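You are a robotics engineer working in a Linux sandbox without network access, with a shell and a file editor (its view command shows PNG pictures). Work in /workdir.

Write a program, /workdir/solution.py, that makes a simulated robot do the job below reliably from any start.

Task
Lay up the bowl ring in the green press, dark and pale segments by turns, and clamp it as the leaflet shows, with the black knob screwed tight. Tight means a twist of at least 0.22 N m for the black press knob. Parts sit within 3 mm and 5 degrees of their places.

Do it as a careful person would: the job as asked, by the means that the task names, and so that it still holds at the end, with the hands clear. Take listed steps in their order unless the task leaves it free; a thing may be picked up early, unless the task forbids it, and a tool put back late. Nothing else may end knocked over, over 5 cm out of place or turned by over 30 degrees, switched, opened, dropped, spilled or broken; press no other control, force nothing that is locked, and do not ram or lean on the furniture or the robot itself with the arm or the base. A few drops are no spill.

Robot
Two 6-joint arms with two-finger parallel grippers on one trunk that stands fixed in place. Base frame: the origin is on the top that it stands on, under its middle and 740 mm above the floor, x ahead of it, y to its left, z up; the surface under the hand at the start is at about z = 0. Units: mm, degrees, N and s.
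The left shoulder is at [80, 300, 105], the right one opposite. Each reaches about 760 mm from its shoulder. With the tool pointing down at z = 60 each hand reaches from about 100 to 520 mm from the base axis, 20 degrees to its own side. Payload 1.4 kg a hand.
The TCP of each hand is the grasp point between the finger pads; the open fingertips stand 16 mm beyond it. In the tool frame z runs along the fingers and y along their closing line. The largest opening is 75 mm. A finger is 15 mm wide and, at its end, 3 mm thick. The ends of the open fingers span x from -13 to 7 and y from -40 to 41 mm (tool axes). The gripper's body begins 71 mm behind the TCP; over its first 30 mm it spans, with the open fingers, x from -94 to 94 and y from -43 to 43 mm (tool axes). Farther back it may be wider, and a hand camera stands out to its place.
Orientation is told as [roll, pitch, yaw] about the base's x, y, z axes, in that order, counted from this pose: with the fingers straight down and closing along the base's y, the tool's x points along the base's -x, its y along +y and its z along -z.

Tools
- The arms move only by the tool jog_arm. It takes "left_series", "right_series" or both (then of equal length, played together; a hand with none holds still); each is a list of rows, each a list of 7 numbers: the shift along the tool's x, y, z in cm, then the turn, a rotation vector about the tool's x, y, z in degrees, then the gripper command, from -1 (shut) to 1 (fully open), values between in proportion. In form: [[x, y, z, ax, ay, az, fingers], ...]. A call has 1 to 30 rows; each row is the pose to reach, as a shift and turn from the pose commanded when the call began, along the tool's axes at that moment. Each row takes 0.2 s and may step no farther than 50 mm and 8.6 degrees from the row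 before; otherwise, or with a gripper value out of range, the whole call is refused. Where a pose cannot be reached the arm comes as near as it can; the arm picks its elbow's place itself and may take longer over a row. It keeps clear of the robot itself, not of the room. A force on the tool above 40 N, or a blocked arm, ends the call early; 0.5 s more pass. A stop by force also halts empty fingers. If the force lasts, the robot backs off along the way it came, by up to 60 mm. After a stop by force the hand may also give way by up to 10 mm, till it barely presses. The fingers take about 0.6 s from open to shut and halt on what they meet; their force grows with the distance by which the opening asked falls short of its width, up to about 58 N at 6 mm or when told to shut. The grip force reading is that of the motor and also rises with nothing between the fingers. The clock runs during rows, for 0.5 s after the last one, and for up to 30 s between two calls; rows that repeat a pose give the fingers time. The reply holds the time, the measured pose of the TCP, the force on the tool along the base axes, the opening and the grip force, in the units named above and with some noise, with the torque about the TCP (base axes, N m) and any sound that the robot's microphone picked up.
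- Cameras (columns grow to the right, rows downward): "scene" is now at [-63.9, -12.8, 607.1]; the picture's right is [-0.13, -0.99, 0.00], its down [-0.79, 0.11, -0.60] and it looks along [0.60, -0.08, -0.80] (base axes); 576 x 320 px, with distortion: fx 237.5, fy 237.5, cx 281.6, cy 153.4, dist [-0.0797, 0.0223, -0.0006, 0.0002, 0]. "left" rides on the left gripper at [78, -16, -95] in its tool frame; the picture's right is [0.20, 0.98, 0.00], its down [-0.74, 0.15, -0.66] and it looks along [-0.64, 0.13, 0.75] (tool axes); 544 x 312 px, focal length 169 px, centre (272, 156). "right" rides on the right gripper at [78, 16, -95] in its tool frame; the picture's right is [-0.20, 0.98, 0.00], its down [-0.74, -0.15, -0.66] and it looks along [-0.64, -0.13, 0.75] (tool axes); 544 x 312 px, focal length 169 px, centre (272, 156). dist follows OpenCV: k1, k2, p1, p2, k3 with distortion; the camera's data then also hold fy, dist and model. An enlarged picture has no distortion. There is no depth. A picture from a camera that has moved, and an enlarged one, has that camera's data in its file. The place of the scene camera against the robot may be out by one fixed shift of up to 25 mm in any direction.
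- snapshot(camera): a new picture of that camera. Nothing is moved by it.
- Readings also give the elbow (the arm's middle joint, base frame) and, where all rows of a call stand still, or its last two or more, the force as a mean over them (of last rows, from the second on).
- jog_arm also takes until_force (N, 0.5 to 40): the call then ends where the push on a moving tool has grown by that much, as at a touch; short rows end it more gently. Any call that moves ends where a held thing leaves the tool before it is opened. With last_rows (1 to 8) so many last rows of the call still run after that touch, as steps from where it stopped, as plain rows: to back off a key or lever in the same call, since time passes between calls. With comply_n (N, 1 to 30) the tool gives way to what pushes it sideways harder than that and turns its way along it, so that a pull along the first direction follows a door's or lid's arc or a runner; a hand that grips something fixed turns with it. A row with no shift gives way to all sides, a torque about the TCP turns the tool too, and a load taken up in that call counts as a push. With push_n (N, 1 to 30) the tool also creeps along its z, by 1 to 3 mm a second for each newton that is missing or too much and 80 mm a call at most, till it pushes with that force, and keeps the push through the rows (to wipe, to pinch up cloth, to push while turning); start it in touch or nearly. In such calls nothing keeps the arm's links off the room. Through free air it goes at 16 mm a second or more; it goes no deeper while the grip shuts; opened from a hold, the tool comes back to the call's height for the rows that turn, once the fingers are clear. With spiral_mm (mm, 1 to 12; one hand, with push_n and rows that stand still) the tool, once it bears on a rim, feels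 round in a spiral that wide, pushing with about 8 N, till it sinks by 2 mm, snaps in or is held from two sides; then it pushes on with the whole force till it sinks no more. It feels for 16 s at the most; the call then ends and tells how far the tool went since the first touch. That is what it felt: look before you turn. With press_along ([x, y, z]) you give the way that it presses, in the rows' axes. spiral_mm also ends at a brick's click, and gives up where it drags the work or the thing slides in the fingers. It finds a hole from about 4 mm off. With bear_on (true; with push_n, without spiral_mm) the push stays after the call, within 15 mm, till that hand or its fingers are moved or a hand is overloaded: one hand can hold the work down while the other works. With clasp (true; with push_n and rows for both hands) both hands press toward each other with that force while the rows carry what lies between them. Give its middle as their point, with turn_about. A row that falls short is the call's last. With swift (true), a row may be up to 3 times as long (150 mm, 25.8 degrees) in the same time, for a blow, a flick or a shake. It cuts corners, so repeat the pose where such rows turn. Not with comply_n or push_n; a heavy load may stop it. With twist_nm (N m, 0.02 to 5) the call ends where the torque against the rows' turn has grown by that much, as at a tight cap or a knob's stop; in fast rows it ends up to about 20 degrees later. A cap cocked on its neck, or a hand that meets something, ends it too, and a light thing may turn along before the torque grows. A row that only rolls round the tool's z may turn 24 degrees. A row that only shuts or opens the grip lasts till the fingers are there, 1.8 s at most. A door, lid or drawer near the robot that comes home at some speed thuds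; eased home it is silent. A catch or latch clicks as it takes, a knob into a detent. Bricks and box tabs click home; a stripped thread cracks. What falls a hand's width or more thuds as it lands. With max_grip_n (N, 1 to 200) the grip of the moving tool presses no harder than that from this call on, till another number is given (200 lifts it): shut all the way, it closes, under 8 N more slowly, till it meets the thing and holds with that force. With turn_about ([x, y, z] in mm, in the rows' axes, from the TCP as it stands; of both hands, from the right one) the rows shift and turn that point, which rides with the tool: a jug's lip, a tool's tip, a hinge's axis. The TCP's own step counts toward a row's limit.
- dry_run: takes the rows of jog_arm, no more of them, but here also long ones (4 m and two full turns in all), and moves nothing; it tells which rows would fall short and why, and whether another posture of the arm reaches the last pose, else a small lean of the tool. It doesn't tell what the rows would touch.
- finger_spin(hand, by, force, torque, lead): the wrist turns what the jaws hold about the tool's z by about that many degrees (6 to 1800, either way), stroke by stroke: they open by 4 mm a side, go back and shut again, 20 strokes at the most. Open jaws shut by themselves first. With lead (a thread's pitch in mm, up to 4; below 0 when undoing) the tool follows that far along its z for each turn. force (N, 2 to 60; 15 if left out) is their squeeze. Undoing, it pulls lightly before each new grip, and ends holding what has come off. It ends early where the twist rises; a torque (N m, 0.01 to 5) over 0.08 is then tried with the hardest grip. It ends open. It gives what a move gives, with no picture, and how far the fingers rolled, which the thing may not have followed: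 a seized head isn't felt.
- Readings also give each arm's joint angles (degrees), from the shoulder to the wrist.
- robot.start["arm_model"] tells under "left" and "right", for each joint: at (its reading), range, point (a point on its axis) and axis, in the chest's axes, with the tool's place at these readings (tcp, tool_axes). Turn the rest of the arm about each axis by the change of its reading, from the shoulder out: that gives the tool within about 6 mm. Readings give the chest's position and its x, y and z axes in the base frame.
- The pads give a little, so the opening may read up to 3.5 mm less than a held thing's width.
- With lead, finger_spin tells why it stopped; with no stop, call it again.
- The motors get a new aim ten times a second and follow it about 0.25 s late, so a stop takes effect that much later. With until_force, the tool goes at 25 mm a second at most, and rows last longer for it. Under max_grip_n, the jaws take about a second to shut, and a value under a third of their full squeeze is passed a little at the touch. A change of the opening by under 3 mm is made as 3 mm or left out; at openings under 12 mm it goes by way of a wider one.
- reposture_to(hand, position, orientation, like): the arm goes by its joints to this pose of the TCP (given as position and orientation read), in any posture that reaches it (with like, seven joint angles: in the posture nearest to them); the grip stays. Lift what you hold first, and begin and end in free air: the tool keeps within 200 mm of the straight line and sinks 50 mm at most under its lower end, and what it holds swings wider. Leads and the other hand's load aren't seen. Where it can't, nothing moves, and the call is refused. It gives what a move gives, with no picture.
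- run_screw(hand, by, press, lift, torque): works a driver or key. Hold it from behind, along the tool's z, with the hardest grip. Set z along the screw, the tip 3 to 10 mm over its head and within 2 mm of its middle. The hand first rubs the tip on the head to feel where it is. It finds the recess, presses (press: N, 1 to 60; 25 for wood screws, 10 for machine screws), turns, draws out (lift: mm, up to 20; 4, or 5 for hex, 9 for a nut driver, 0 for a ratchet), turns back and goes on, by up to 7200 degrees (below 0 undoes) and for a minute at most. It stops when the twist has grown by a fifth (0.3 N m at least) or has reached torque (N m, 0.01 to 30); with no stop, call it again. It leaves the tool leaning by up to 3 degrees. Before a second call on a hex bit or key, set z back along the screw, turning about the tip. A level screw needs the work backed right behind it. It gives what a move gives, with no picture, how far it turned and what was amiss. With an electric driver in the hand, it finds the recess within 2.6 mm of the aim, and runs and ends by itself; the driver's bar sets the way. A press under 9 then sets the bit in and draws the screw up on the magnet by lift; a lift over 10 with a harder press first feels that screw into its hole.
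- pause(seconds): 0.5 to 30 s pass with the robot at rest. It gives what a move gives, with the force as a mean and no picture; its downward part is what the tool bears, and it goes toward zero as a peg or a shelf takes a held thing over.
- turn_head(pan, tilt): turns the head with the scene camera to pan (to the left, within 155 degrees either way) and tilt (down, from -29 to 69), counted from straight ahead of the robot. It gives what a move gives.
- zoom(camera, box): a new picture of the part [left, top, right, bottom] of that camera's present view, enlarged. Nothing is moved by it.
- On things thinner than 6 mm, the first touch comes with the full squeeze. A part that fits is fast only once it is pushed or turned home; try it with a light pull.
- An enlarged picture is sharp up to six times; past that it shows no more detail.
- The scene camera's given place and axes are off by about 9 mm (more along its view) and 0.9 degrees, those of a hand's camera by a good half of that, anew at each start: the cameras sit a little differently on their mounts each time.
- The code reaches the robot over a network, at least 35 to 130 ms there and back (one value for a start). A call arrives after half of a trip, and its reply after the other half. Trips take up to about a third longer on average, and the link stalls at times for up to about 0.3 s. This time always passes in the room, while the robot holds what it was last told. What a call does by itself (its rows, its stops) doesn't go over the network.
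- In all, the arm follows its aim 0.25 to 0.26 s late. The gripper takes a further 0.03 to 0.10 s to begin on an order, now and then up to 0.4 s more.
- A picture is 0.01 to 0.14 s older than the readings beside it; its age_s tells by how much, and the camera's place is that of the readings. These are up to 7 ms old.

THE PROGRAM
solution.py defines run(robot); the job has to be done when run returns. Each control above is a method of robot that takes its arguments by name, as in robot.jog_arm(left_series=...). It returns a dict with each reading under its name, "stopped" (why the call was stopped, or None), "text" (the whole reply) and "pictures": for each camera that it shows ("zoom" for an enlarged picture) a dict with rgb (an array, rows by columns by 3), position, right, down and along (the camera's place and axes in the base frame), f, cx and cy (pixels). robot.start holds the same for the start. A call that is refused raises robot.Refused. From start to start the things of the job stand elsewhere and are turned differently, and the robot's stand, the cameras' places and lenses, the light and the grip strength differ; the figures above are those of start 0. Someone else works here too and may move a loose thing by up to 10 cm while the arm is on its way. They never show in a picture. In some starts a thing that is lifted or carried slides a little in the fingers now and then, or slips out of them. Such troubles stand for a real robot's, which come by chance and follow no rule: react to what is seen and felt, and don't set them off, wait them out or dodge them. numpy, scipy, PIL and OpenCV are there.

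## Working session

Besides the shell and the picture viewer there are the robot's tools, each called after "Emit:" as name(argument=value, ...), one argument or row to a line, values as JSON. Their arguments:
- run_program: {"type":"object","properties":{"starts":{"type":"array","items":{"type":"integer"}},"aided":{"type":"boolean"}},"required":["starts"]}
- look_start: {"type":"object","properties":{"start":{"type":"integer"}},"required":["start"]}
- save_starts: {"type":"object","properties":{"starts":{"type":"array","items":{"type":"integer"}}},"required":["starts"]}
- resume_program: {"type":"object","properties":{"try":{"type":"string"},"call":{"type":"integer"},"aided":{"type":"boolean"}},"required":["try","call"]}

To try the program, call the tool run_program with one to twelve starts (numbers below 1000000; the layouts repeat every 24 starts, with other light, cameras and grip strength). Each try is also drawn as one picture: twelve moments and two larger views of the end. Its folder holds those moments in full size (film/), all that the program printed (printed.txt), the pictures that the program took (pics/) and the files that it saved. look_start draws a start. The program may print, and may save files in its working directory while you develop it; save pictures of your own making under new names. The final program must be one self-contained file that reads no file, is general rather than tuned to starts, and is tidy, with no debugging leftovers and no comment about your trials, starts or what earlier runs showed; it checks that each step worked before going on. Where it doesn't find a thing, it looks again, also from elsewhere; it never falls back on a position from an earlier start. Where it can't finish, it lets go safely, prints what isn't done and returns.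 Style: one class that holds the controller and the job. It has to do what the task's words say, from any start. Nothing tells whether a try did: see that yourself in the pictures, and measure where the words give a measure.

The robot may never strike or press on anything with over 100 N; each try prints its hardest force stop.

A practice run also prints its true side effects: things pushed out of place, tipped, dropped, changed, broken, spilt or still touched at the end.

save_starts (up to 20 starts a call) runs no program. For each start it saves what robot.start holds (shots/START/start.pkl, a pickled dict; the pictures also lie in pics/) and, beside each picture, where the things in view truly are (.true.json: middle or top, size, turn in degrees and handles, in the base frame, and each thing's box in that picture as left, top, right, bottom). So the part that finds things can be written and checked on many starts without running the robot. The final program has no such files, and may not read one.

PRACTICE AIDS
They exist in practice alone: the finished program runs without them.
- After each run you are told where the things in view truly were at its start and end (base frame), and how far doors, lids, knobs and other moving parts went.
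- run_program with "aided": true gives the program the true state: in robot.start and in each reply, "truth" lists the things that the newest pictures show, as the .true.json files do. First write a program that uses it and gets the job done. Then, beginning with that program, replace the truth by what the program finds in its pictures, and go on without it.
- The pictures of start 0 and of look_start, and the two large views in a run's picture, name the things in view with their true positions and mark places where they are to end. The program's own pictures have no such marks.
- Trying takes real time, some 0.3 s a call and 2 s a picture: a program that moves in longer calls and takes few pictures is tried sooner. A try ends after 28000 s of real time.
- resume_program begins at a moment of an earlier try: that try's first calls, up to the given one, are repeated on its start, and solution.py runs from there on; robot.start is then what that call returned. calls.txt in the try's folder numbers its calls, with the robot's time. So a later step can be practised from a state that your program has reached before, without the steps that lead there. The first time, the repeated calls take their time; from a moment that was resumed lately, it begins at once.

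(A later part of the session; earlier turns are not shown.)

```bash
cd /workdir && ls && wc -l src/*.py && cat mk.sh && cat dev/ed.py && cat src/50_class.py
```

```text
dev
mk.sh
mont.py
pics
runs
shots
solution.py
src
start0
tmp
tools_view.py
  139 src/10_geo.py
  124 src/20_solids.py
  276 src/30_vision.py
   78 src/40_grips.py
  513 src/50_class.py
  181 src/60_plan.py
  430 src/70_job.py
 1741 total
#!/bin/sh
cat /workdir/src/*.py > /workdir/dev/job.py
class F:
    def __init__(s,name): s.p='/workdir/src/'+name; s.s=open(s.p).read()
    def rep(s,a,b,cnt=1):
        assert s.s.count(a)>=1,a
        assert cnt!=1 or s.s.count(a)==1,('many',a)
        s.s=s.s.replace(a,b); return s
    def between(s,a,b,new):
        i=s.s.index(a); k=s.s.index(b,i); s.s=s.s[:i]+new+s.s[k:]; return s
    def save(s): open(s.p,'w').write(s.s)
# ---------------------------------------------------------------------------------------- the job

FRICTION = np.array([0.4, 1.0, 0.95, 0.8, 0.85, 0.65])  # by how much each joint trails its aim, at 300 mm reach
SAG = np.array([0, 0.2, 0.12, 0, 0, 0])
PLATE_SAG = np.array([0, 0.12, 0.12, 1, 1, 1])  # for each mm that a degree of the joint lowers the plate
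# A flick of the aim by more than so many times the friction moves a resting joint by a share of the excess.
FLICK_THRESHOLD, FLICK_SHARE = np.array([3, 1.85, 1.8, 1.5, 1.45, 1.8]), np.array([0.6, 0.6, 0.55, 0.35, 0.35, 0.35])
SHOULDER_JOINT = np.eye(6)[1]
AIM_BEYOND = 1.4  # how far past the end of its range a joint may be aimed
TIGHTENING = 0.58  # N m as read: the 0.22 asked for, the wrist's friction and a margin
# Uncertainty of an arm's model: joint zeros, the camera on its mount, the base in the world, sag.
MODEL_SPREAD = np.array([2.5] * 6 + [3] * 3 + [0.5] * 3 + [20] * 2 + [0.5] * 2)


class BowlRingJob:
    """The controller of both arms and the job. A step that has to start afresh raises
    InterruptedError; one that cannot be done raises RuntimeError."""

    def __init__(self, robot):
        self.robot = robot
        self.lenses = robot.start['pictures']
        self.white = {name: white_point(picture['rgb']) for name, picture in self.lenses.items()}
        self.arms = [self._new_arm(side) for side in SHOULDER]
        self.main = self.board = self.press = self.head = None
        self.loose = []  # parts that lie about: kind, T, seen (by a hand camera)
        self.placed = []  # parts in the press: kind, T
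        self.plate_rest = None  # where the plate lay at first, on its two strips
        self.transfers = 0  # how often a part was rearranged since the last one was placed
        self.tried = []  # the grips tried since then
        self.ring_checked = True  # whether the segments in the press were seen to sit well

    def _new_arm(self, side):
        reading = self.robot.start
        tool = self._read_pose(side, reading)
        arm = Record(side=side, mount=inv(tool) @ camera_pose(self.lenses[side]), model=np.zeros(len(MODEL_SPREAD)),
                     sightings=[], fix=np.eye(4), grip=75.0, load=None, in_step=False, parked=False,
                     stiction=np.zeros((2, 6)))
        self._read(arm, reading)
        arm.aim = arm.joints
        return arm

    # ------------------------------------------------------------------------- where an arm is

    @staticmethod
    def _read_pose(side, reading):
        attitude = Rotation.from_euler('xyz', reading[side + '_orientation'], degrees=True)
        return pose(attitude.as_matrix() @ DOWN, reading[side + '_position'])

    def _read(self, arm, reading):
        """Take the joint angles from a reply, sharpened by the finer reading of the tool's position."""
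        joints = mirrored(arm.side, np.delete(reading[arm.side + '_joint angles'], 2))
        J = jacobian(lambda q: forward(arm.side, q), joints)
        miss = difference(self._read_pose(arm.side, reading), forward(arm.side, joints))
        arm.joints = joints + solve(J.T @ J + np.eye(6), J.T @ miss)
        arm.opening, arm.elbow = reading[arm.side + '_opening'], np.array(reading[arm.side + '_elbow'])
        arm.twist = reading[arm.side + '_wrist_torque'][2]

    @staticmethod
    def _joint_errors(joints, model):
        """How far the true joint angles are from the read ones: their zeros, and sag under the arm's weight."""
        upper, fore = np.sin(np.radians(np.cumsum(joints[..., 1:3], -1))).T
        return model[:6] + np.multiply.outer(model[14] * (upper.T + 0.6 * fore.T), np.eye(6)[1]) \
            + np.multiply.outer(model[15] * fore.T, np.eye(6)[2])

    def _model_tool(self, arm, joints, model):
        return shift([*model[12:14], 0]) @ forward(arm.side, joints + self._joint_errors(joints, model))

    def _model_camera(self, arm, joints, model):
        return self._model_tool(arm, joints, model) @ nudged(arm.mount, model[6:12])

    def _tool(self, arm, joints=None):
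        """The tool's pose in the world."""
        return arm.fix @ self._model_tool(arm, arm.joints if joints is None else joints, arm.model)

    def _joints_for(self, arm, T):
        true = inverse(arm.side, inv(arm.fix @ shift([*arm.model[12:14], 0])) @ T)
        return true - self._joint_errors(true - arm.model[:6], arm.model)

    def _learn(self, arm, camera, covariance):
        """Add a sighting of where the hand's camera truly is, and fit the arm's model to all of them."""
        J = jacobian(lambda q: self._model_camera(arm, q, arm.model), arm.joints)
        weight = inv(covariance + 0.15 ** 2 * J @ J.T)  # each joint has some play
        arm.sightings.append((arm.joints, camera, weight))
        joints, cameras, weights = map(np.array, zip(*arm.sightings))
        for _ in range(3):
            J = jacobian(lambda model: self._model_camera(arm, joints, model), arm.model)
            miss = difference(cameras, self._model_camera(arm, joints, arm.model))[..., None]
            trust = 1 / (1 + miss.mT @ weights @ miss / 20 * (len(joints) > 3))
            weighted = trust * J.mT @ weights
            arm.model = arm.model + solve((weighted @ J).sum(0) + np.diag(MODEL_SPREAD ** -2),
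                                          (weighted @ miss).sum(0)[:, 0] - arm.model / MODEL_SPREAD ** 2)
        arm.fix = camera @ inv(self._model_camera(arm, arm.joints, arm.model))

    # ----------------------------------------------------------------------------------- moving

    def _send(self, arm, aims):
        """Aim the joints at these angles, one row each."""
        for first in range(0, len(aims), 30):
            chunk = in_range(aims[first:first + 30], AIM_BEYOND)
            steps = inv(forward(arm.side, arm.aim)) @ forward(arm.side, chunk)
            rows = np.c_[steps[:, :3, 3] / 10, turn_vector(steps), np.full(len(chunk), arm.grip / 37.5 - 1)]
            reply = self.robot.jog_arm(**{arm.side + '_series': rows.tolist()})
            self._read(arm, reply)
            arm.aim, arm.parked = chunk[-1], False
            if reply['stopped'] or 'out of reach' in reply['text']:
                arm.aim, arm.in_step = arm.joints, False
                raise InterruptedError(f'the {arm.side} arm {reply["stopped"] or "fell short"}')

    @staticmethod
    def _row_lengths(arm, aims):
        """The steps from aim to aim, as shares of the longest that a row may make."""
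        poses = forward(arm.side, in_range(aims, AIM_BEYOND))
        steps = difference(poses[1:], poses[:-1])
        return np.maximum(norm(steps[:, :3], axis=1) / 46, norm(steps[:, 3:], axis=1) / 8.25)

    def _steer(self, arm, aims, hold=0):
        """Aim the joints at these angles in turn, with rows put in between where a step is too long."""
        rows = [arm.aim]
        if arm.load and arm.load.kind == 'plate':  # the other parts weigh next to nothing
            aims = aims + PLATE_SAG * jacobian(lambda q: forward(arm.side, q) @ arm.load.held, np.array(aims))[:, 2]
        for aim in aims:
            between = np.array([rows[-1], aim])
            while self._row_lengths(arm, between).max() > 1:
                between = np.linspace(rows[-1], aim, len(between) + 1)
            rows += list(between[1:])
        self._send(arm, rows[1:] + rows[-1:] * hold)

    @staticmethod
    def _friction(arm, joints):
        """The shoulder's friction grows with the load on it."""
        reach = norm(forward(arm.side, joints)[:2, 3] - SHOULDER[arm.side][:2])
        return FRICTION + SHOULDER_JOINT * (reach / 300 - 1)

    def _follow(self, arm, path, hold=0):
        """Lead the joints through these angles, aiming ahead of each by its friction."""
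        aims, reached, way = [], arm.joints, np.zeros(6)
        for joints in path:
            moves = abs(joints - reached) > 0.25
            way, reached = np.where(moves, np.sign(joints - reached), way), np.where(moves, joints, reached)
            aims.append(reached + self._friction(arm, reached) * way - SAG)
        self._steer(arm, aims, hold)

    def _get_in_step(self, arm):
        """After a stop the robot's commanded pose is not known well; set it anew, in free air."""
        if not arm.in_step:
            aim = in_range(arm.joints, -1)
            T = forward(arm.side, aim)
            attitude = Rotation.from_matrix(T[:3, :3] @ DOWN).as_euler('xyz', degrees=True)
            with suppress(self.robot.Refused):
                self._read(arm, self.robot.reposture_to(hand=arm.side, position=T[:3, 3].tolist(), orientation=attitude.tolist(),
                                                        like=np.insert(mirrored(arm.side, aim), 2, 0).tolist()))
                arm.aim, arm.in_step = aim, True

    def _settle(self, arm, goal, point, tolerance, tries=6):
        """Bring a point of the tool to where a pose of the tool has it, within (level, height, yaw).

        Friction leaves the joints a few tenths of a degree off; short flicks of the aim take that up.
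        """
        weight = 1 / np.array([tolerance[0], tolerance[0], tolerance[1], 1.5, 1.5, tolerance[2]]) ** 2
        for _ in range(tries):
            before, error = arm.joints, difference(goal @ point, self._tool(arm) @ point)
            if (np.array([norm(error[:2]), abs(error[2]), abs(error[5])]) < tolerance).all() and norm(error[3:5]) < 1.8:
                return True
            J = jacobian(lambda q: self._tool(arm, q) @ point, before)
            step = solve(J.T * weight @ J + 0.05 * np.eye(6), J.T * weight @ error)
            if abs(step).max() > 1.6:
                self._follow(arm, [before + step], hold=1)
                continue
            if abs(step[[0, 2]]).max() < 0.7:  # the wrist moves more finely than the base and the elbow
                step = solve(J.T * weight @ J + np.diag([1e4, 4, 1e4, 0.3, 0.3, 0.3]), J.T * weight @ error)
            ways = (step > 0).astype(int), np.arange(6)
            threshold = FLICK_THRESHOLD * self._friction(arm, before) + arm.stiction[ways]
            flick = np.where(abs(step) > 0.05, np.sign(step) * threshold + step / FLICK_SHARE - SAG, 0)
            flick /= max(1, 1.05 * self._row_lengths(arm, [before, before + flick])[0])
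            self._steer(arm, [before, before + flick, before])
            lack = (step - (arm.joints - before)) * np.sign(step) * (abs(step) > 0.1)
            arm.stiction[ways] += 0.5 * (lack > 0.75 * abs(step)) - 0.3 * (lack < -0.15 - 0.5 * abs(step))
            arm.stiction = arm.stiction.clip(-0.6, 2.5)
        return False

    def _raised(self, arm, T, height, back=0):
        """The joint angles for a pose drawn back along the fingers and lifted. Where the wrist cannot
        keep the tool's attitude up there, the shoulder makes up the rest."""
        for share in (1, 0.5, 0.25, 0):
            joints = self._joints_for(arm, shift(share * height * Z) @ T @ shift(-share * back * Z))
            if leeway(joints) > 0:
                break
        return in_range(joints) + self._dip(arm, T, (share - 1) * (height + back))

    @staticmethod
    def _dip(arm, T, depth):
        """The change of the joints that lowers the tool from a pose by the shoulder alone."""
        return np.degrees(depth / (norm(T[:2, 3] - SHOULDER[arm.side][:2]) - 20)) * SHOULDER_JOINT

    def _glide(self, arm, goal, hold=0):
        """Move the tool in a straight line."""
        here = self._tool(arm)
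        step = difference(goal, here)
        count = int(max(norm(step[:3]) / 10, norm(step[3:]) / 6)) + 1
        ends = arm.joints, self._raised(arm, shift(-20 * Z) @ goal, 20)
        share = np.arange(1, count + 1)[:, None] / count
        path = self._joints_for(arm, nudged(here, share * step))
        self._follow(arm, np.where(leeway(path)[:, None] > -0.5, path, ends[0] + share * (ends[1] - ends[0])), hold)

    def _set_grip(self, arm, opening, rows=3):
        arm.grip = float(np.clip(opening, 0, 75))
        self._steer(arm, [arm.joints], hold=rows - 1)

    def _obstacles(self):
        return [(BOARD, self.board), (PRESS, self.press)] + [(SOLIDS[p.kind], p.T) for p in self.loose + self.placed]

    def _room(self, tool, opening, load=None, ignore=None):
        """How far the gripper at a pose, with a (solid, pose in the tool) as its load, is from all else."""
        hand = [(FINGER, tool @ finger) for finger in finger_poses(opening)] + [(BODY, tool)]
        hand += [(load[0], tool @ load[1])] if load else []
        points = np.vstack([moved(T, solid.points[::1 + len(solid.points) // 350]) for solid, T in hand])
        things = [thing for thing in self._obstacles() if ignore is None or thing[1] is not ignore.T]
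        stud = self.press[:3, 3] + np.outer([STUD_TOP - 4, STUD_TOP - 20], Z)
        return min(points[:, 2].min(), distance_to(things, points), distance_to(hand, stud) - STUD_RADIUS,
                   self._room_behind(points), norm(points[:, :2], axis=1).min() - MAST_RADIUS)

    def _room_behind(self, points):
        """The leaflet and other people's things stand behind the board; no part of the hand goes there."""
        local = moved(inv(self.board), points)
        return (BOARD_SIZE[0] / 2 + 42 + 0.2 * local[:, 2] - local[:, 0]).min()

    def _travel(self, arm, goal, hold=0):
        """Go to these joint angles through free air, the shoulder lifting the hand over what is in the way."""
        for other in self.arms:
            if other is not arm:
                self._park(other)
        self._get_in_step(arm)
        arm.stiction[:] = 0
        load = arm.load and (SOLIDS[arm.load.kind], arm.load.held)

        def room(joints):
            return self._room(self._tool(arm, joints), max(arm.opening, arm.grip), load)

        ends = self._tool(arm, np.linspace(arm.joints, goal, 9))
        steps = difference(ends[1:], ends[:-1])
        count = int(np.maximum(norm(steps[:, :3], axis=1) / 40, norm(steps[:, 3:], axis=1) / 7.5).sum()) + 1
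        share = np.linspace(0, 1, count + 1)
        wanted = np.minimum(22, min(room(arm.joints), room(goal)) - 1 + 5 * np.minimum(share, 1 - share) * count)
        for tuck in (0, 8, 16):
            path = arm.joints + np.outer(share, goal - arm.joints) + tuck * np.outer(np.sin(np.pi * share), [0, -1, 1.2, 0, 0, 0])
< truncated lines 278-293 >
... if arm.side == 'left' else -60, -10, 85, 75, 90, 0])
            up = arm.joints + self._dip(arm, self._tool(arm), min(0, self._tool(arm)[2, 3] - 200)).clip(-40, 0)
            arm.grip = arm.grip if arm.load else 75.0
            self._steer(arm, [up, np.r_[(2 * up[0] + rest[0]) / 3, (up[1:] + 3 * rest[1:]) / 4], rest])
            arm.parked = True

    # ---------------------------------------------------------------------------------- looking

    def _zoom(self, camera, T, points):
        """An enlarged picture that holds these points, from a camera at pose T."""
        lens = self.lenses[camera]
        size = np.array(lens['rgb'].shape[1::-1])
        flat = project(Record(T=T, f=1, centre=0), points).clip(-2, 2)
        square = np.minimum((flat ** 2).sum(1, keepdims=True), 1.5)
        k1, k2 = lens.get('dist', (0, 0))[:2]
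        pixels = (flat * (1 + k1 * square + k2 * square ** 2) * lens['f'] + [lens['cx'], lens['cy']]).clip(0, size)
        half = size / 2 * np.clip((np.ptp(pixels, axis=0) / size).max(), 1 / 6, 0.98)
        middle = np.clip((pixels.min(0) + pixels.max(0)) / 2, half, size - half)
        box = np.round(np.r_[middle - half, middle + half]).astype(int).tolist()
        return self.robot.zoom(camera=camera, box=box)['pictures']['zoom']

    def _scene_view(self, points):
        picture = self._zoom('scene', self.head.fix @ self.head.T, points)
        view = make_view(picture, self.head.fix @ camera_pose(picture), self.white['scene'])
        for arm in self.arms:
            chain = np.array([SHOULDER[arm.side] * [1, 1, 0], SHOULDER[arm.side], arm.elbow,
                              *moved(self._tool(arm), np.array([WRIST, -30 * Z]))])
            links = [(ends[:, None] + cylinder(40, -40, 40, 15, 8)).reshape(-1, 3) for ends in np.stack([chain[:-1], chain[1:]], 1)]
            view.free &= 1 - fill(np.zeros_like(view.free), [project(view, link) for link in links])
        return view

    def _hand_view(self, arm, points):
        """A picture of these points from the hand's camera, with its fingers masked."""
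        mount = nudged(arm.mount, arm.model[6:12])
        picture = self._zoom(arm.side, self._tool(arm) @ mount, points)
        arm.joints = inverse(arm.side, camera_pose(picture) @ inv(arm.mount))
        view = make_view(picture, self._tool(arm) @ mount, self.white[arm.side])
        view.mount = mount
        view.blockers = [(FINGER, self._tool(arm) @ finger) for finger in finger_poses(arm.opening)]
        width = int(view.f / 45) * 2 + 1
        view.free = 1 - cv2.dilate(silhouette(view, view.blockers), np.ones((width, width), np.uint8))
        return view

    @staticmethod
    def _around(middle, radius):
        return middle + np.c_[polygon(radius, 12), np.zeros(12)]

    def _turn_head(self, pan, tilt):
        self.robot.turn_head(pan=float(pan), tilt=float(tilt))
        self.robot.pause(seconds=0.5)
        picture = self.robot.snapshot(camera='scene')['pictures']['scene']
        self.head = Record(T=camera_pose(picture), fix=np.eye(4))

    def _find_board(self):
        """Find the press and its board with the scene camera, and level that camera on the board."""
        for arm in self.arms:
            self._park(arm)
        for pan in (0, -30, 30):
            self._turn_head(pan, 52)
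            view = self._scene_view(self._around(np.array([380, 0, 0]), 900))
            green, points = from_above(view, colour_map(view, 'press'), (380, 0), (700, 1500), 4, PRESS_FLOOR)
            disc = cv2.getStructuringElement(cv2.MORPH_ELLIPSE, (45, 45)).astype(np.float32)
            cover = cv2.filter2D(green, -1, disc / disc.sum())
            if cover.max() > 0.7:
                press = points[cover > cover.max() - 0.03].mean(0)
                toward = press - self.head.T[:3, 3]
                self._turn_head(np.degrees(np.arctan2(toward[1], toward[0])), 52)
                if self._level_on_board(press * [1, 1, 0]):
                    return
        raise RuntimeError('the press and its board were not found')

    def _level_on_board(self, press):
        view = self._scene_view(press + np.array([[x, y, 0] for x in (-230, 280) for y in (-430, 430)]))
        blue, points = from_above(view, colour_map(view, 'board'), press, (700, 1100), 3, BOARD_TOP)
        mask = cv2.morphologyEx((blue > 0.5).astype(np.uint8), cv2.MORPH_OPEN, np.ones((3, 3), np.uint8))
        count, labels = cv2.connectedComponents(cv2.morphologyEx(mask, cv2.MORPH_CLOSE, np.ones((7, 7), np.uint8)))
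        if count < 2:
            return False
        middle, size, angle = cv2.minAreaRect(points[labels == np.bincount(labels[labels > 0]).argmax(), :2].astype(np.float32))
        guess = shift([*middle, 0]) @ turn(((angle + 90 * (size[0] > size[1]) + 90) % 180 - 90) * Z)
        spread = [20, 20, 20, 1.5, 1.5, 3]
        fit = fit_pose(view, BOARD, guess, spread, [20, 10, 4], colour_map(view, 'board'))
        fit = fit_pose(view, BOARD, guess, spread, [3, 2.5], start=fit.T)
        if fit.support < 0.5:
            return False
        self.board = shift(fit.T[:3, 3] * [1, 1, 0]) @ turn(turn_vector(fit.T)[2] * Z)
        self.head.fix = self.board @ inv(fit.T)
        press = moved(self.head.fix, press[None])[0] * [1, 1, 0]
        view = self._scene_view(self._around(press + 40 * Z, 150))
        fits = [self._fit_press(view, shift(press) @ turn(yaw * Z), [15, 15, 2, 0.3, 0.3, 6], 30) for yaw in (0, -12, 12)]
        fit = max(fits, key=lambda result: result.support)
        self.press = shift(fit.T[:3, 3] * [1, 1, 0]) @ turn(turn_vector(fit.T)[2] * Z)
        return fit.support > 0.4

    def _balance_colours(self):
        """Take each camera's white from the bare table round the board, as it showed at the start."""
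        for name, picture in self.lenses.items():
            view = make_view(picture, camera_pose(picture), 0)
            pixels = np.stack(np.meshgrid(*map(np.arange, view.size)), -1)
            local = moved(inv(self.board), point_at(view, pixels, 0))[..., :2]
            beyond = (abs(local) - BOARD_SIZE / 2).max(-1)
            bare = (beyond > 45) & (beyond < 220) & (local[..., 0] < BOARD_SIZE[0] / 2 + 50) & (view.grey > 80)
            if bare.sum() > 500:
                self.white[name] = white_point(picture['rgb'], bare)

    def _fit_press(self, view, guess, spread, error):
        """Fit the press to a picture in which it may be off by `error` mm: its green outline, then its edges.

        Once the ring is laid and hides much of the press, the edges of what lies in it count too.
        """
        mm = view.f / norm(guess[:3, 3] - view.T[:3, 3])
        laid = self.ring_checked and not self._missing('pale') and not self._missing('dark')
        contents = [(OPAQUE[part.kind], part.T) for part in self.placed]
        if laid:
            press = make_press([moved(inv(self.press) @ T, piece) for solid, T in contents for piece in solid.pieces])
        else:
            press, view = PRESS, Record(**vars(view) | {'blockers': view.blockers + contents})
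        searches = [search * mm for search in (40, 20, 8, 3) if 4 * laid < search < 2 * error]
        start = fit_pose(view, PRESS_BASE, guess, spread, searches, colour_map(view, 'press')).T
        return fit_pose(view, press, guess, spread, [max(3, 3 * mm), max(3, 1.5 * mm), 2.5, 2.5], start=start)

    def _sight_press(self, arm, view, error=4):
        """Correct the arm and the view by where the press shows. Tells whether it showed well enough."""
        fit = self._fit_press(view, self.press, [error] * 3 + [min(3, error / 4)] * 3, error)
        if fit.support < 0.45 or fit.count < 60:
            return False
        correction = self.press @ inv(fit.T)
        lever = np.eye(6)
        lever[:3, 3:] = np.radians(np.cross(np.eye(3), view.T[:3, 3] - fit.T[:3, 3])).T
        view.T = correction @ view.T
        view.blockers = [(solid, correction @ T) for solid, T in view.blockers]
        self._learn(arm, view.T, 4 * lever @ inv(fit.information) @ lever.T)
        return True

    def _viewpoints(self, arm, target, distance, margin):
        """The joint angles from which the hand's camera has a point in plain view, the most upright first."""
        ray = unit(arm.mount[:3, 2] - 0.2 * arm.mount[:3, 1])
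        attitudes = np.array([lean @ spin @ pose(DOWN) for lean in leanings([15, 30, 45], 8) for spin in spins(360, 30)])
        tools = shift(target) @ attitudes @ shift(-arm.mount[:3, 3] - distance * ray)
        joints = self._joints_for(arm, tools)
        steep = tilt(-attitudes[:, :3, :3] @ ray)
        return [joints[i] for i in np.flatnonzero((leeway(joints) > 2) & (steep < 62))
                if self._room(tools[i], 75) > margin]

    def _calibrate(self, arm):
        """Look at the press from several sides, which tells the errors of the arm and its camera."""
        target = self.press[:3, 3] + PRESS_FLOOR * Z
        for _ in range(10):
            if len(arm.sightings) >= (6 if arm is self.main else 4):
                return
            first = not arm.sightings
            for distance in (300, 360, 420) if first else (215, 270, 330, 400):
                choices = np.array(self._viewpoints(arm, target, distance, 35 if first else 25))
                if len(choices) > 8:
                    break
            been = np.array([sighting[0] for sighting in arm.sightings] + [arm.joints])
            novelty = norm((choices[:, None] - been) * [1, 1, 1, 1, 1.5, 0.5], axis=2).min(1)
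            effort = abs(choices - arm.joints).max(1)
            arm.grip = 75.0
            self._travel(arm, choices[np.argmax(np.minimum(novelty, 45) - 0.1 * effort - first * abs(choices[:, 5]))], hold=4)
            error = 50 if first else 20 if len(arm.sightings) < 3 else 10
            self._sight_press(arm, self._hand_view(arm, self._around(target, PRESS_RADIUS + 1.3 * error)), error)
        raise RuntimeError(f'the {arm.side} hand could not make out the press')

    def _in_press(self, point):
        return norm(point[:2] - self.press[:2, 3]) < PRESS_RADIUS

    def _ground(self, point):
        """The height of the table, the board or the press under a point."""
        if self._in_press(point):
            return PRESS_FLOOR + STEP_HEIGHT
        return BOARD_TOP * (abs(moved(inv(self.board), point[None])[0, :2]) < BOARD_SIZE / 2).all()

    def _missing(self, kind):
        return (5 if SOLIDS[kind] is SEGMENT else 1) - sum(part.kind == kind for part in self.placed)

    @staticmethod
    def _cover(view, part, width):
        """Leave the pixels of a known part, and some round them, out of the search."""
        outline = silhouette(view, [(OPAQUE[part.kind], part.T)])
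        view.free &= 1 - cv2.dilate(outline, np.ones((width, width), np.uint8))

    @staticmethod
    def _shows(view, part):
        """Whether a part should be well in view, if it is where it is thought to be."""
        outline = silhouette(view, [(SOLIDS[part.kind], part.T)])
        pixel = project(view, part.T[None, :3, 3])[0]
        return (abs(pixel - view.size / 2) < view.size * 0.4).all() and view.free[outline > 0].mean() > 0.7

    def _spots(self, view, kind, middle, size):
        """Yield the points at which a picture has patches of a kind's colour that nothing explains yet."""
        blur, least = {'plate': (30, 0.7), 'collar': (5, 0.55)}.get(kind, (7, 0.55))
        _, points = from_above(view, view.grey, middle, np.add(size, 4 * blur), 2, 24)
        local = moved(inv(self.board), points)[..., :2]
        allowed = (abs(points - middle)[..., :2] < np.array(size) / 2).all(-1) & (local[..., 0] < BOARD_SIZE[0] / 2 + 35)
        if kind == 'plate':
            allowed &= (abs(local) < BOARD_SIZE / 2 - 20).all(-1)
        for _ in range(8):
            cover = from_above(view, colour_map(view, kind) * view.free, middle, np.add(size, 4 * blur), 2, 24)[0]
            cover = cv2.GaussianBlur(cover, (0, 0), blur / 2) * allowed
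            if cover.max() < least:
                return
            peak = points.reshape(-1, 3)[cover.argmax()]
            spot = points[(cover > 0.93 * cover.max()) & (norm(points - peak, axis=2) < 3 * blur)].mean(0)
            allowed &= norm(points - spot, axis=2) > 3 * blur
            height = self._ground(spot) + {'plate': 18, 'collar': 6}.get(kind, 12)
            yield point_at(view, project(view, spot[None]), height)[0]

    def _search(self, view, middle, size, kinds, close):
        """Renew the list of loose parts in a patch of the table. `close` is true for a hand's view."""
        def note(kind, fit):
            self.loose = [part for part in self.loose if part.kind != kind or norm(part.T[:3, 3] - fit.T[:3, 3]) > 16]
            self.loose.append(Record(kind=kind, T=fit.T, merit=fit.merit, seen=close))
            self._cover(view, self.loose[-1], 3)

        view.blockers += [(BOARD, self.board @ shift(-Z))]
        if self._in_press(middle):
            view.blockers += [(PRESS, self.press)] + [(OPAQUE[part.kind], part.T) for part in self.placed]
        due = [part for part in self.loose if part.kind in kinds and self._shows(view, part)
               and (abs(part.T[:2, 3] - middle[:2]) < np.array(size) / 2).all()]
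        self.loose = [part for part in self.loose if not any(part is other for other in due)]
        for part in self.placed + self.loose:
            self._cover(view, part, 7)
        for part in due:
            if part.seen or part.kind not in ('collar', 'knob'):  # from afar, their attitudes are in doubt
                fit = refit(view, part.kind, part.T)
                if fit.merit > GOOD_MERIT[part.kind] + 0.1:
                    note(part.kind, fit)
        for kind in filter(self._missing, kinds):
            for spot in self._spots(view, kind, middle, size):
                fit = best_pose(view, kind, spot)
                if fit.merit > GOOD_MERIT[kind] - 0.15 and fit.overlap > 0.4:
                    note(kind, fit)

    def _survey(self):
        """Find the loose parts with the scene camera, both arms out of its way."""
        for arm in self.arms:
            self._park(arm)
        self.loose = []
        size = np.array([245, 460])
        for x, y in np.ndindex(2, 2):
            middle = self.board[:3, 3] + [(x - 0.5) * size[0] - 30, (y - 0.5) * size[1], 0]
            corners = middle + np.array([[u, v, 20] for u in (-1, 1) for v in (-1, 1)]) * [*(size / 2 + 45), 1]
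            self._search(self._scene_view(corners), middle, size + 10, SOLIDS, close=False)

    def _inspect(self, arm, middle, radius, kind):
        """Renew the loose parts round a point from where the hand now is."""
        view = self._hand_view(arm, self._around(middle, radius + 15))
        if arm.load:
            self._cover(view, Record(kind=arm.load.kind, T=self._tool(arm) @ arm.load.held), 25)
        kinds = [other for other in SOLIDS if other != 'plate' or kind == 'plate']
        self._search(view, middle, (2 * radius,) * 2, kinds, close=True)
```

```bash
cd /workdir && cat src/60_plan.py
```

```text
    # --------------------------------------------------------------------------------- planning

    @staticmethod
    def _strain(joints):
        """A cost for postures near the end of a joint's range, infinite beyond it, and for a stretched arm."""
        room = leeway(joints)
        return np.where(room > 0.5, (np.maximum(0, 7 - room) / 4) ** 2 + (np.maximum(0, 52 - joints[..., 2]) / 7) ** 2, np.inf)

    def _pick_costs(self, ways, joints):
        """What each grip costs at its joint angles. One like an earlier try is dearer."""
        costs = ways.cost + self._strain(joints)
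        for tool in self.tried:
            costs = costs + 5 * np.exp(-((difference(ways.tool, tool) / 14) ** 2).sum(1))
        return costs

    def _pick_check(self, part, ways):
        """A function that tells for a grip's number how wide to open, and what its tightness costs."""
        known = {}

        def check(i):
            if i not in known:
                known[i] = None, np.inf
                for gap, cost in ((18, 0), (10, 1.5)):
                    room = min(self._room(ways.tool[i] @ shift(-back * Z), ways.width[i] + gap) for back in (0, 12))
                    cost += max(0, 3 - room) / 2 + 8 * max(0, 1 - room)
                    if room > -1.5 and cost < known[i][1]:
                        known[i] = ways.width[i] + gap, cost
                    if room > 1:
                        break
            return known[i]

        return check

    @staticmethod
    def _cheapest(costs, extra_cost):
        """The index and cost of the best choice, where a further cost is dear to work out."""
        best = None, np.inf
        for flat in np.argsort(costs, axis=None)[:400]:
            index = np.unravel_index(flat, costs.shape)
            if not costs[index] < best[1] - 0.2:
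                break
            cost = costs[index] + extra_cost(*index)
            best = (index, cost) if cost < best[1] else best
        return best

    def _tools_at(self, kind, place, held):
        """The tool's poses that have a held part at its place: one for each way the part fits there."""
        ways = [np.eye(4), turn(180 * X)] if SOLIDS[kind] is SEGMENT else spins(360, 15)
        tools = np.array([place @ way @ inv(held) for way in ways])
        if kind == 'collar':
            tools = np.where(tools[..., 2:3, 2:3] > 0, place @ turn(180 * X) @ inv(place) @ tools, tools)
        return tools

    def _place_costs(self, arm, kind, tools):
        """What it costs to reach the tool's poses at a place, and the way there from above."""
        rise = 12 if SOLIDS[kind] is SEGMENT else STUD_TOP + 12 - self._stack_height()
        costs = sum(self._strain(self._joints_for(arm, shift(up * Z) @ tools)) for up in (0, rise))
        return costs + (tilt(-tools[..., :3, 2]) / (8 if kind == 'knob' else 25)) ** 2

    def _plan_direct(self, arm, part, places):
        """The best grip in which an arm can take a part straight to one of the places, or None."""
        ways = grips(part.kind, part.T)
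        pick_joints = self._joints_for(arm, ways.tool)
        pick_costs = self._pick_costs(ways, pick_joints)
        use = np.flatnonzero(ways.final & np.isfinite(pick_costs))
        places = [place for place in places if all(norm((other.T - place)[:2, 3]) > 30 for other in self.loose if other is not part)]
        if not len(use) or not places:
            return None
        tools = np.array([self._tools_at(part.kind, place, ways.held[use]) for place in places])
        wrist = self._joints_for(arm, tools)[..., 5] - pick_joints[use, 5]
        here = abs(pick_joints[use] - arm.joints).max(1) * (not arm.parked)
        costs = pick_costs[use] + self._place_costs(arm, part.kind, tools) + (abs(wrist) + here) / 250
        check = self._pick_check(part, ways)

        def tightness(place, way, i):
            cost = check(use[i])[1]
            room = self._room(tools[place, way, i], ways.width[use[i]] + 6, ignore=part) if cost < np.inf else 0
            return cost + (max(0, 3 - room) if room > 1 else np.inf)

        index, cost = self._cheapest(costs, tightness)
        if index is None:
            return None
        i = use[index[2]]
        return Record(arm=arm, part=part, tool=ways.tool[i], held=ways.held[i], width=ways.width[i],
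                      opening=check(i)[0], place=places[index[0]], cost=cost)

    def _free_spots(self, part):
        """Some well spread points on the board where a part can be set down, handy for the main arm."""
        radius = SOLIDS[part.kind].radius
        x, y = (np.arange(-half, half, 15) for half in BOARD_SIZE / 2 - radius - 12)
        points = moved(self.board, np.stack(np.broadcast_arrays(x[:, None], y, BOARD_TOP), -1).reshape(-1, 3))
        others = [(other.T, SOLIDS[other.kind].radius) for other in self.loose if other is not part]
        if part.kind != 'plate' and self.plate_rest is not None:
            others.append((self.plate_rest, 60))
        gap = np.min([norm(points[:, :2] - T[:2, 3], axis=1) - size - radius
                      for T, size in others + [(self.press, PRESS_RADIUS)]], 0)
        reach = norm(points[:, :2] - SHOULDER[self.main.side][:2], axis=1)
        costs = (np.maximum(0, 40 - gap) / 15) ** 2 + (np.maximum(0, abs(reach - 320) - 90) / 40) ** 2 \
            + norm(points - part.T[:3, 3], axis=1) / 400 + np.where(gap < 4, np.inf, 0)
        spots = []
        while len(spots) < 8 and costs.min() < np.inf:
            spots.append((points[costs.argmin()], costs.min()))
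            costs[norm(points - spots[-1][0], axis=1) < 50] = np.inf
        return spots

    def _rest_tools(self, arm, part, held):
        """For each way of holding a part, the poses of the tool that set it down on free spots, with
        their costs and the poses in which the part then comes to rest: arrays by grip and choice."""
        solid, spots = SOLIDS[part.kind], self._free_spots(part)
        attitudes, bonus, limits = map(np.array, zip(*resting_attitudes(part.kind, part.T)))
        tools = attitudes[:, None] @ inv(held)
        slant = tilt(-tools[..., :3, 2])
        lean = np.clip((slant - 20) * 0.7, 0, limits[:, None])  # the part falls the rest of the way
        costs = bonus[:, None] + 1.5 * (lean / (limits[:, None] + 1)) ** 2 + ((slant - lean) / 30) ** 2
        costs[slant - lean > 65] = np.inf
        best = costs.argmin(0), np.arange(len(held))
        costs = costs[best]
        leaning = turn(lean[best][:, None] * unit(np.cross(Z, tools[best][:, :3, 2]))) @ attitudes[best[0]]
        stand, final = (shift(np.outer([-lowest(solid, T) for T in poses], Z)) @ poses
                        for poses in (leaning, attitudes[best[0]]))
        bases = np.array([shift(spot) @ spin for spot, _ in spots for spin in spins(360, 15)]).reshape(-1, 4, 4)
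        tools, final = bases @ (stand @ inv(held))[:, None], bases @ final[:, None]
        costs = costs[:, None] + np.repeat([cost for _, cost in spots], 24) + self._strain(self._joints_for(arm, tools))
        if solid is SEGMENT:  # lying across the main arm's reach, it can be taken either way round
            costs += 4 * (final[..., :2, 1] * unit(final[..., :2, 3] - SHOULDER[self.main.side][:2])).sum(-1) ** 2
        return tools, costs, final

    def _plan_rest(self, arm, part, held, widths, costs, wrists):
        """Among several grips, each with its cost so far and its wrist angle, the best to set a part down
        from: its number, the tool's pose there, the pose in which the part comes to rest, and the cost."""
        tools, rest_costs, final = self._rest_tools(arm, part, held)
        costs = costs[:, None] + rest_costs + abs(self._joints_for(arm, tools)[..., 5] - wrists[:, None]) / 250
        if len(held) > 1:
            costs[costs > np.sort(costs)[:, 7:8]] = np.inf

        def tightness(i, choice):
            room = self._room(tools[i, choice], widths[i] + 7, ignore=part)
            return max(0, 4 - room) / 2 if room > -2 else np.inf

        index, cost = self._cheapest(costs, tightness)
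        return index and (index[0], tools[index], final[index], cost)

    def _plan_transfer(self, arm, part):
        """The best way for an arm to set a part down upright and handy, or nearer to that, or None."""
        ways = grips(part.kind, part.T)
        pick_joints = self._joints_for(arm, ways.tool)
        pick_costs = self._pick_costs(ways, pick_joints) + abs(pick_joints - arm.joints).max(1) / 100 * (not arm.parked)
        check = self._pick_check(part, ways)
        possible = (i for i in np.argsort(pick_costs)[:1500] if pick_costs[i] < np.inf and check(i)[0])
        use = np.array(list(islice(possible, 250)), int)
        rest = len(use) and self._plan_rest(arm, part, ways.held[use], ways.width[use],
                                            pick_costs[use] + [check(i)[1] for i in use], pick_joints[use, 5])
        if not rest:
            return None
        i = use[rest[0]]
        return Record(arm=arm, part=part, tool=ways.tool[i], held=ways.held[i], width=ways.width[i],
                      opening=check(i)[0], place=None, cost=rest[3] + 6 + 2 * self.transfers)

    def _plan(self, parts, places):
        """What to do next: take one of the parts to a place or, if none can go there yet, rearrange one."""
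        plans = [plan for part in parts if (plan := self._plan_direct(self.main, part, places))]
        if not plans or min(plan.cost for plan in plans) > 7 + 2 * self.transfers:
            for part in parts:
                for arm in self.arms:
                    if plan := self._plan_transfer(arm, part):
                        plan.cost += 1.5 * (arm is not self.main) + 0.5 * arm.parked
                        plans.append(plan)
        return min(plans, key=lambda plan: plan.cost, default=None)

    def _stack_height(self):
        """The top of what lies in the press."""
        return PRESS_FLOOR + 22 + sum({'plate': 24, 'collar': 10}.get(part.kind, 0) for part in self.placed)

    def _places(self, kind):
        """The free places for a kind of part. Dark segments take every other side of the decagon."""
        if SOLIDS[kind] is not SEGMENT:
            return [self.press @ shift((self._stack_height() - lowest(SOLIDS[kind], np.eye(4))) * Z)]
        places = [self.press @ turn(36 * side * Z) @ shift([RING_RADIUS, 0, PRESS_FLOOR + 11])
                  for side in range(kind == 'pale', 10, 2)]
        return [place for place in places if all(norm(place[:3, 3] - part.T[:3, 3]) > 15 for part in self.placed)]
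```

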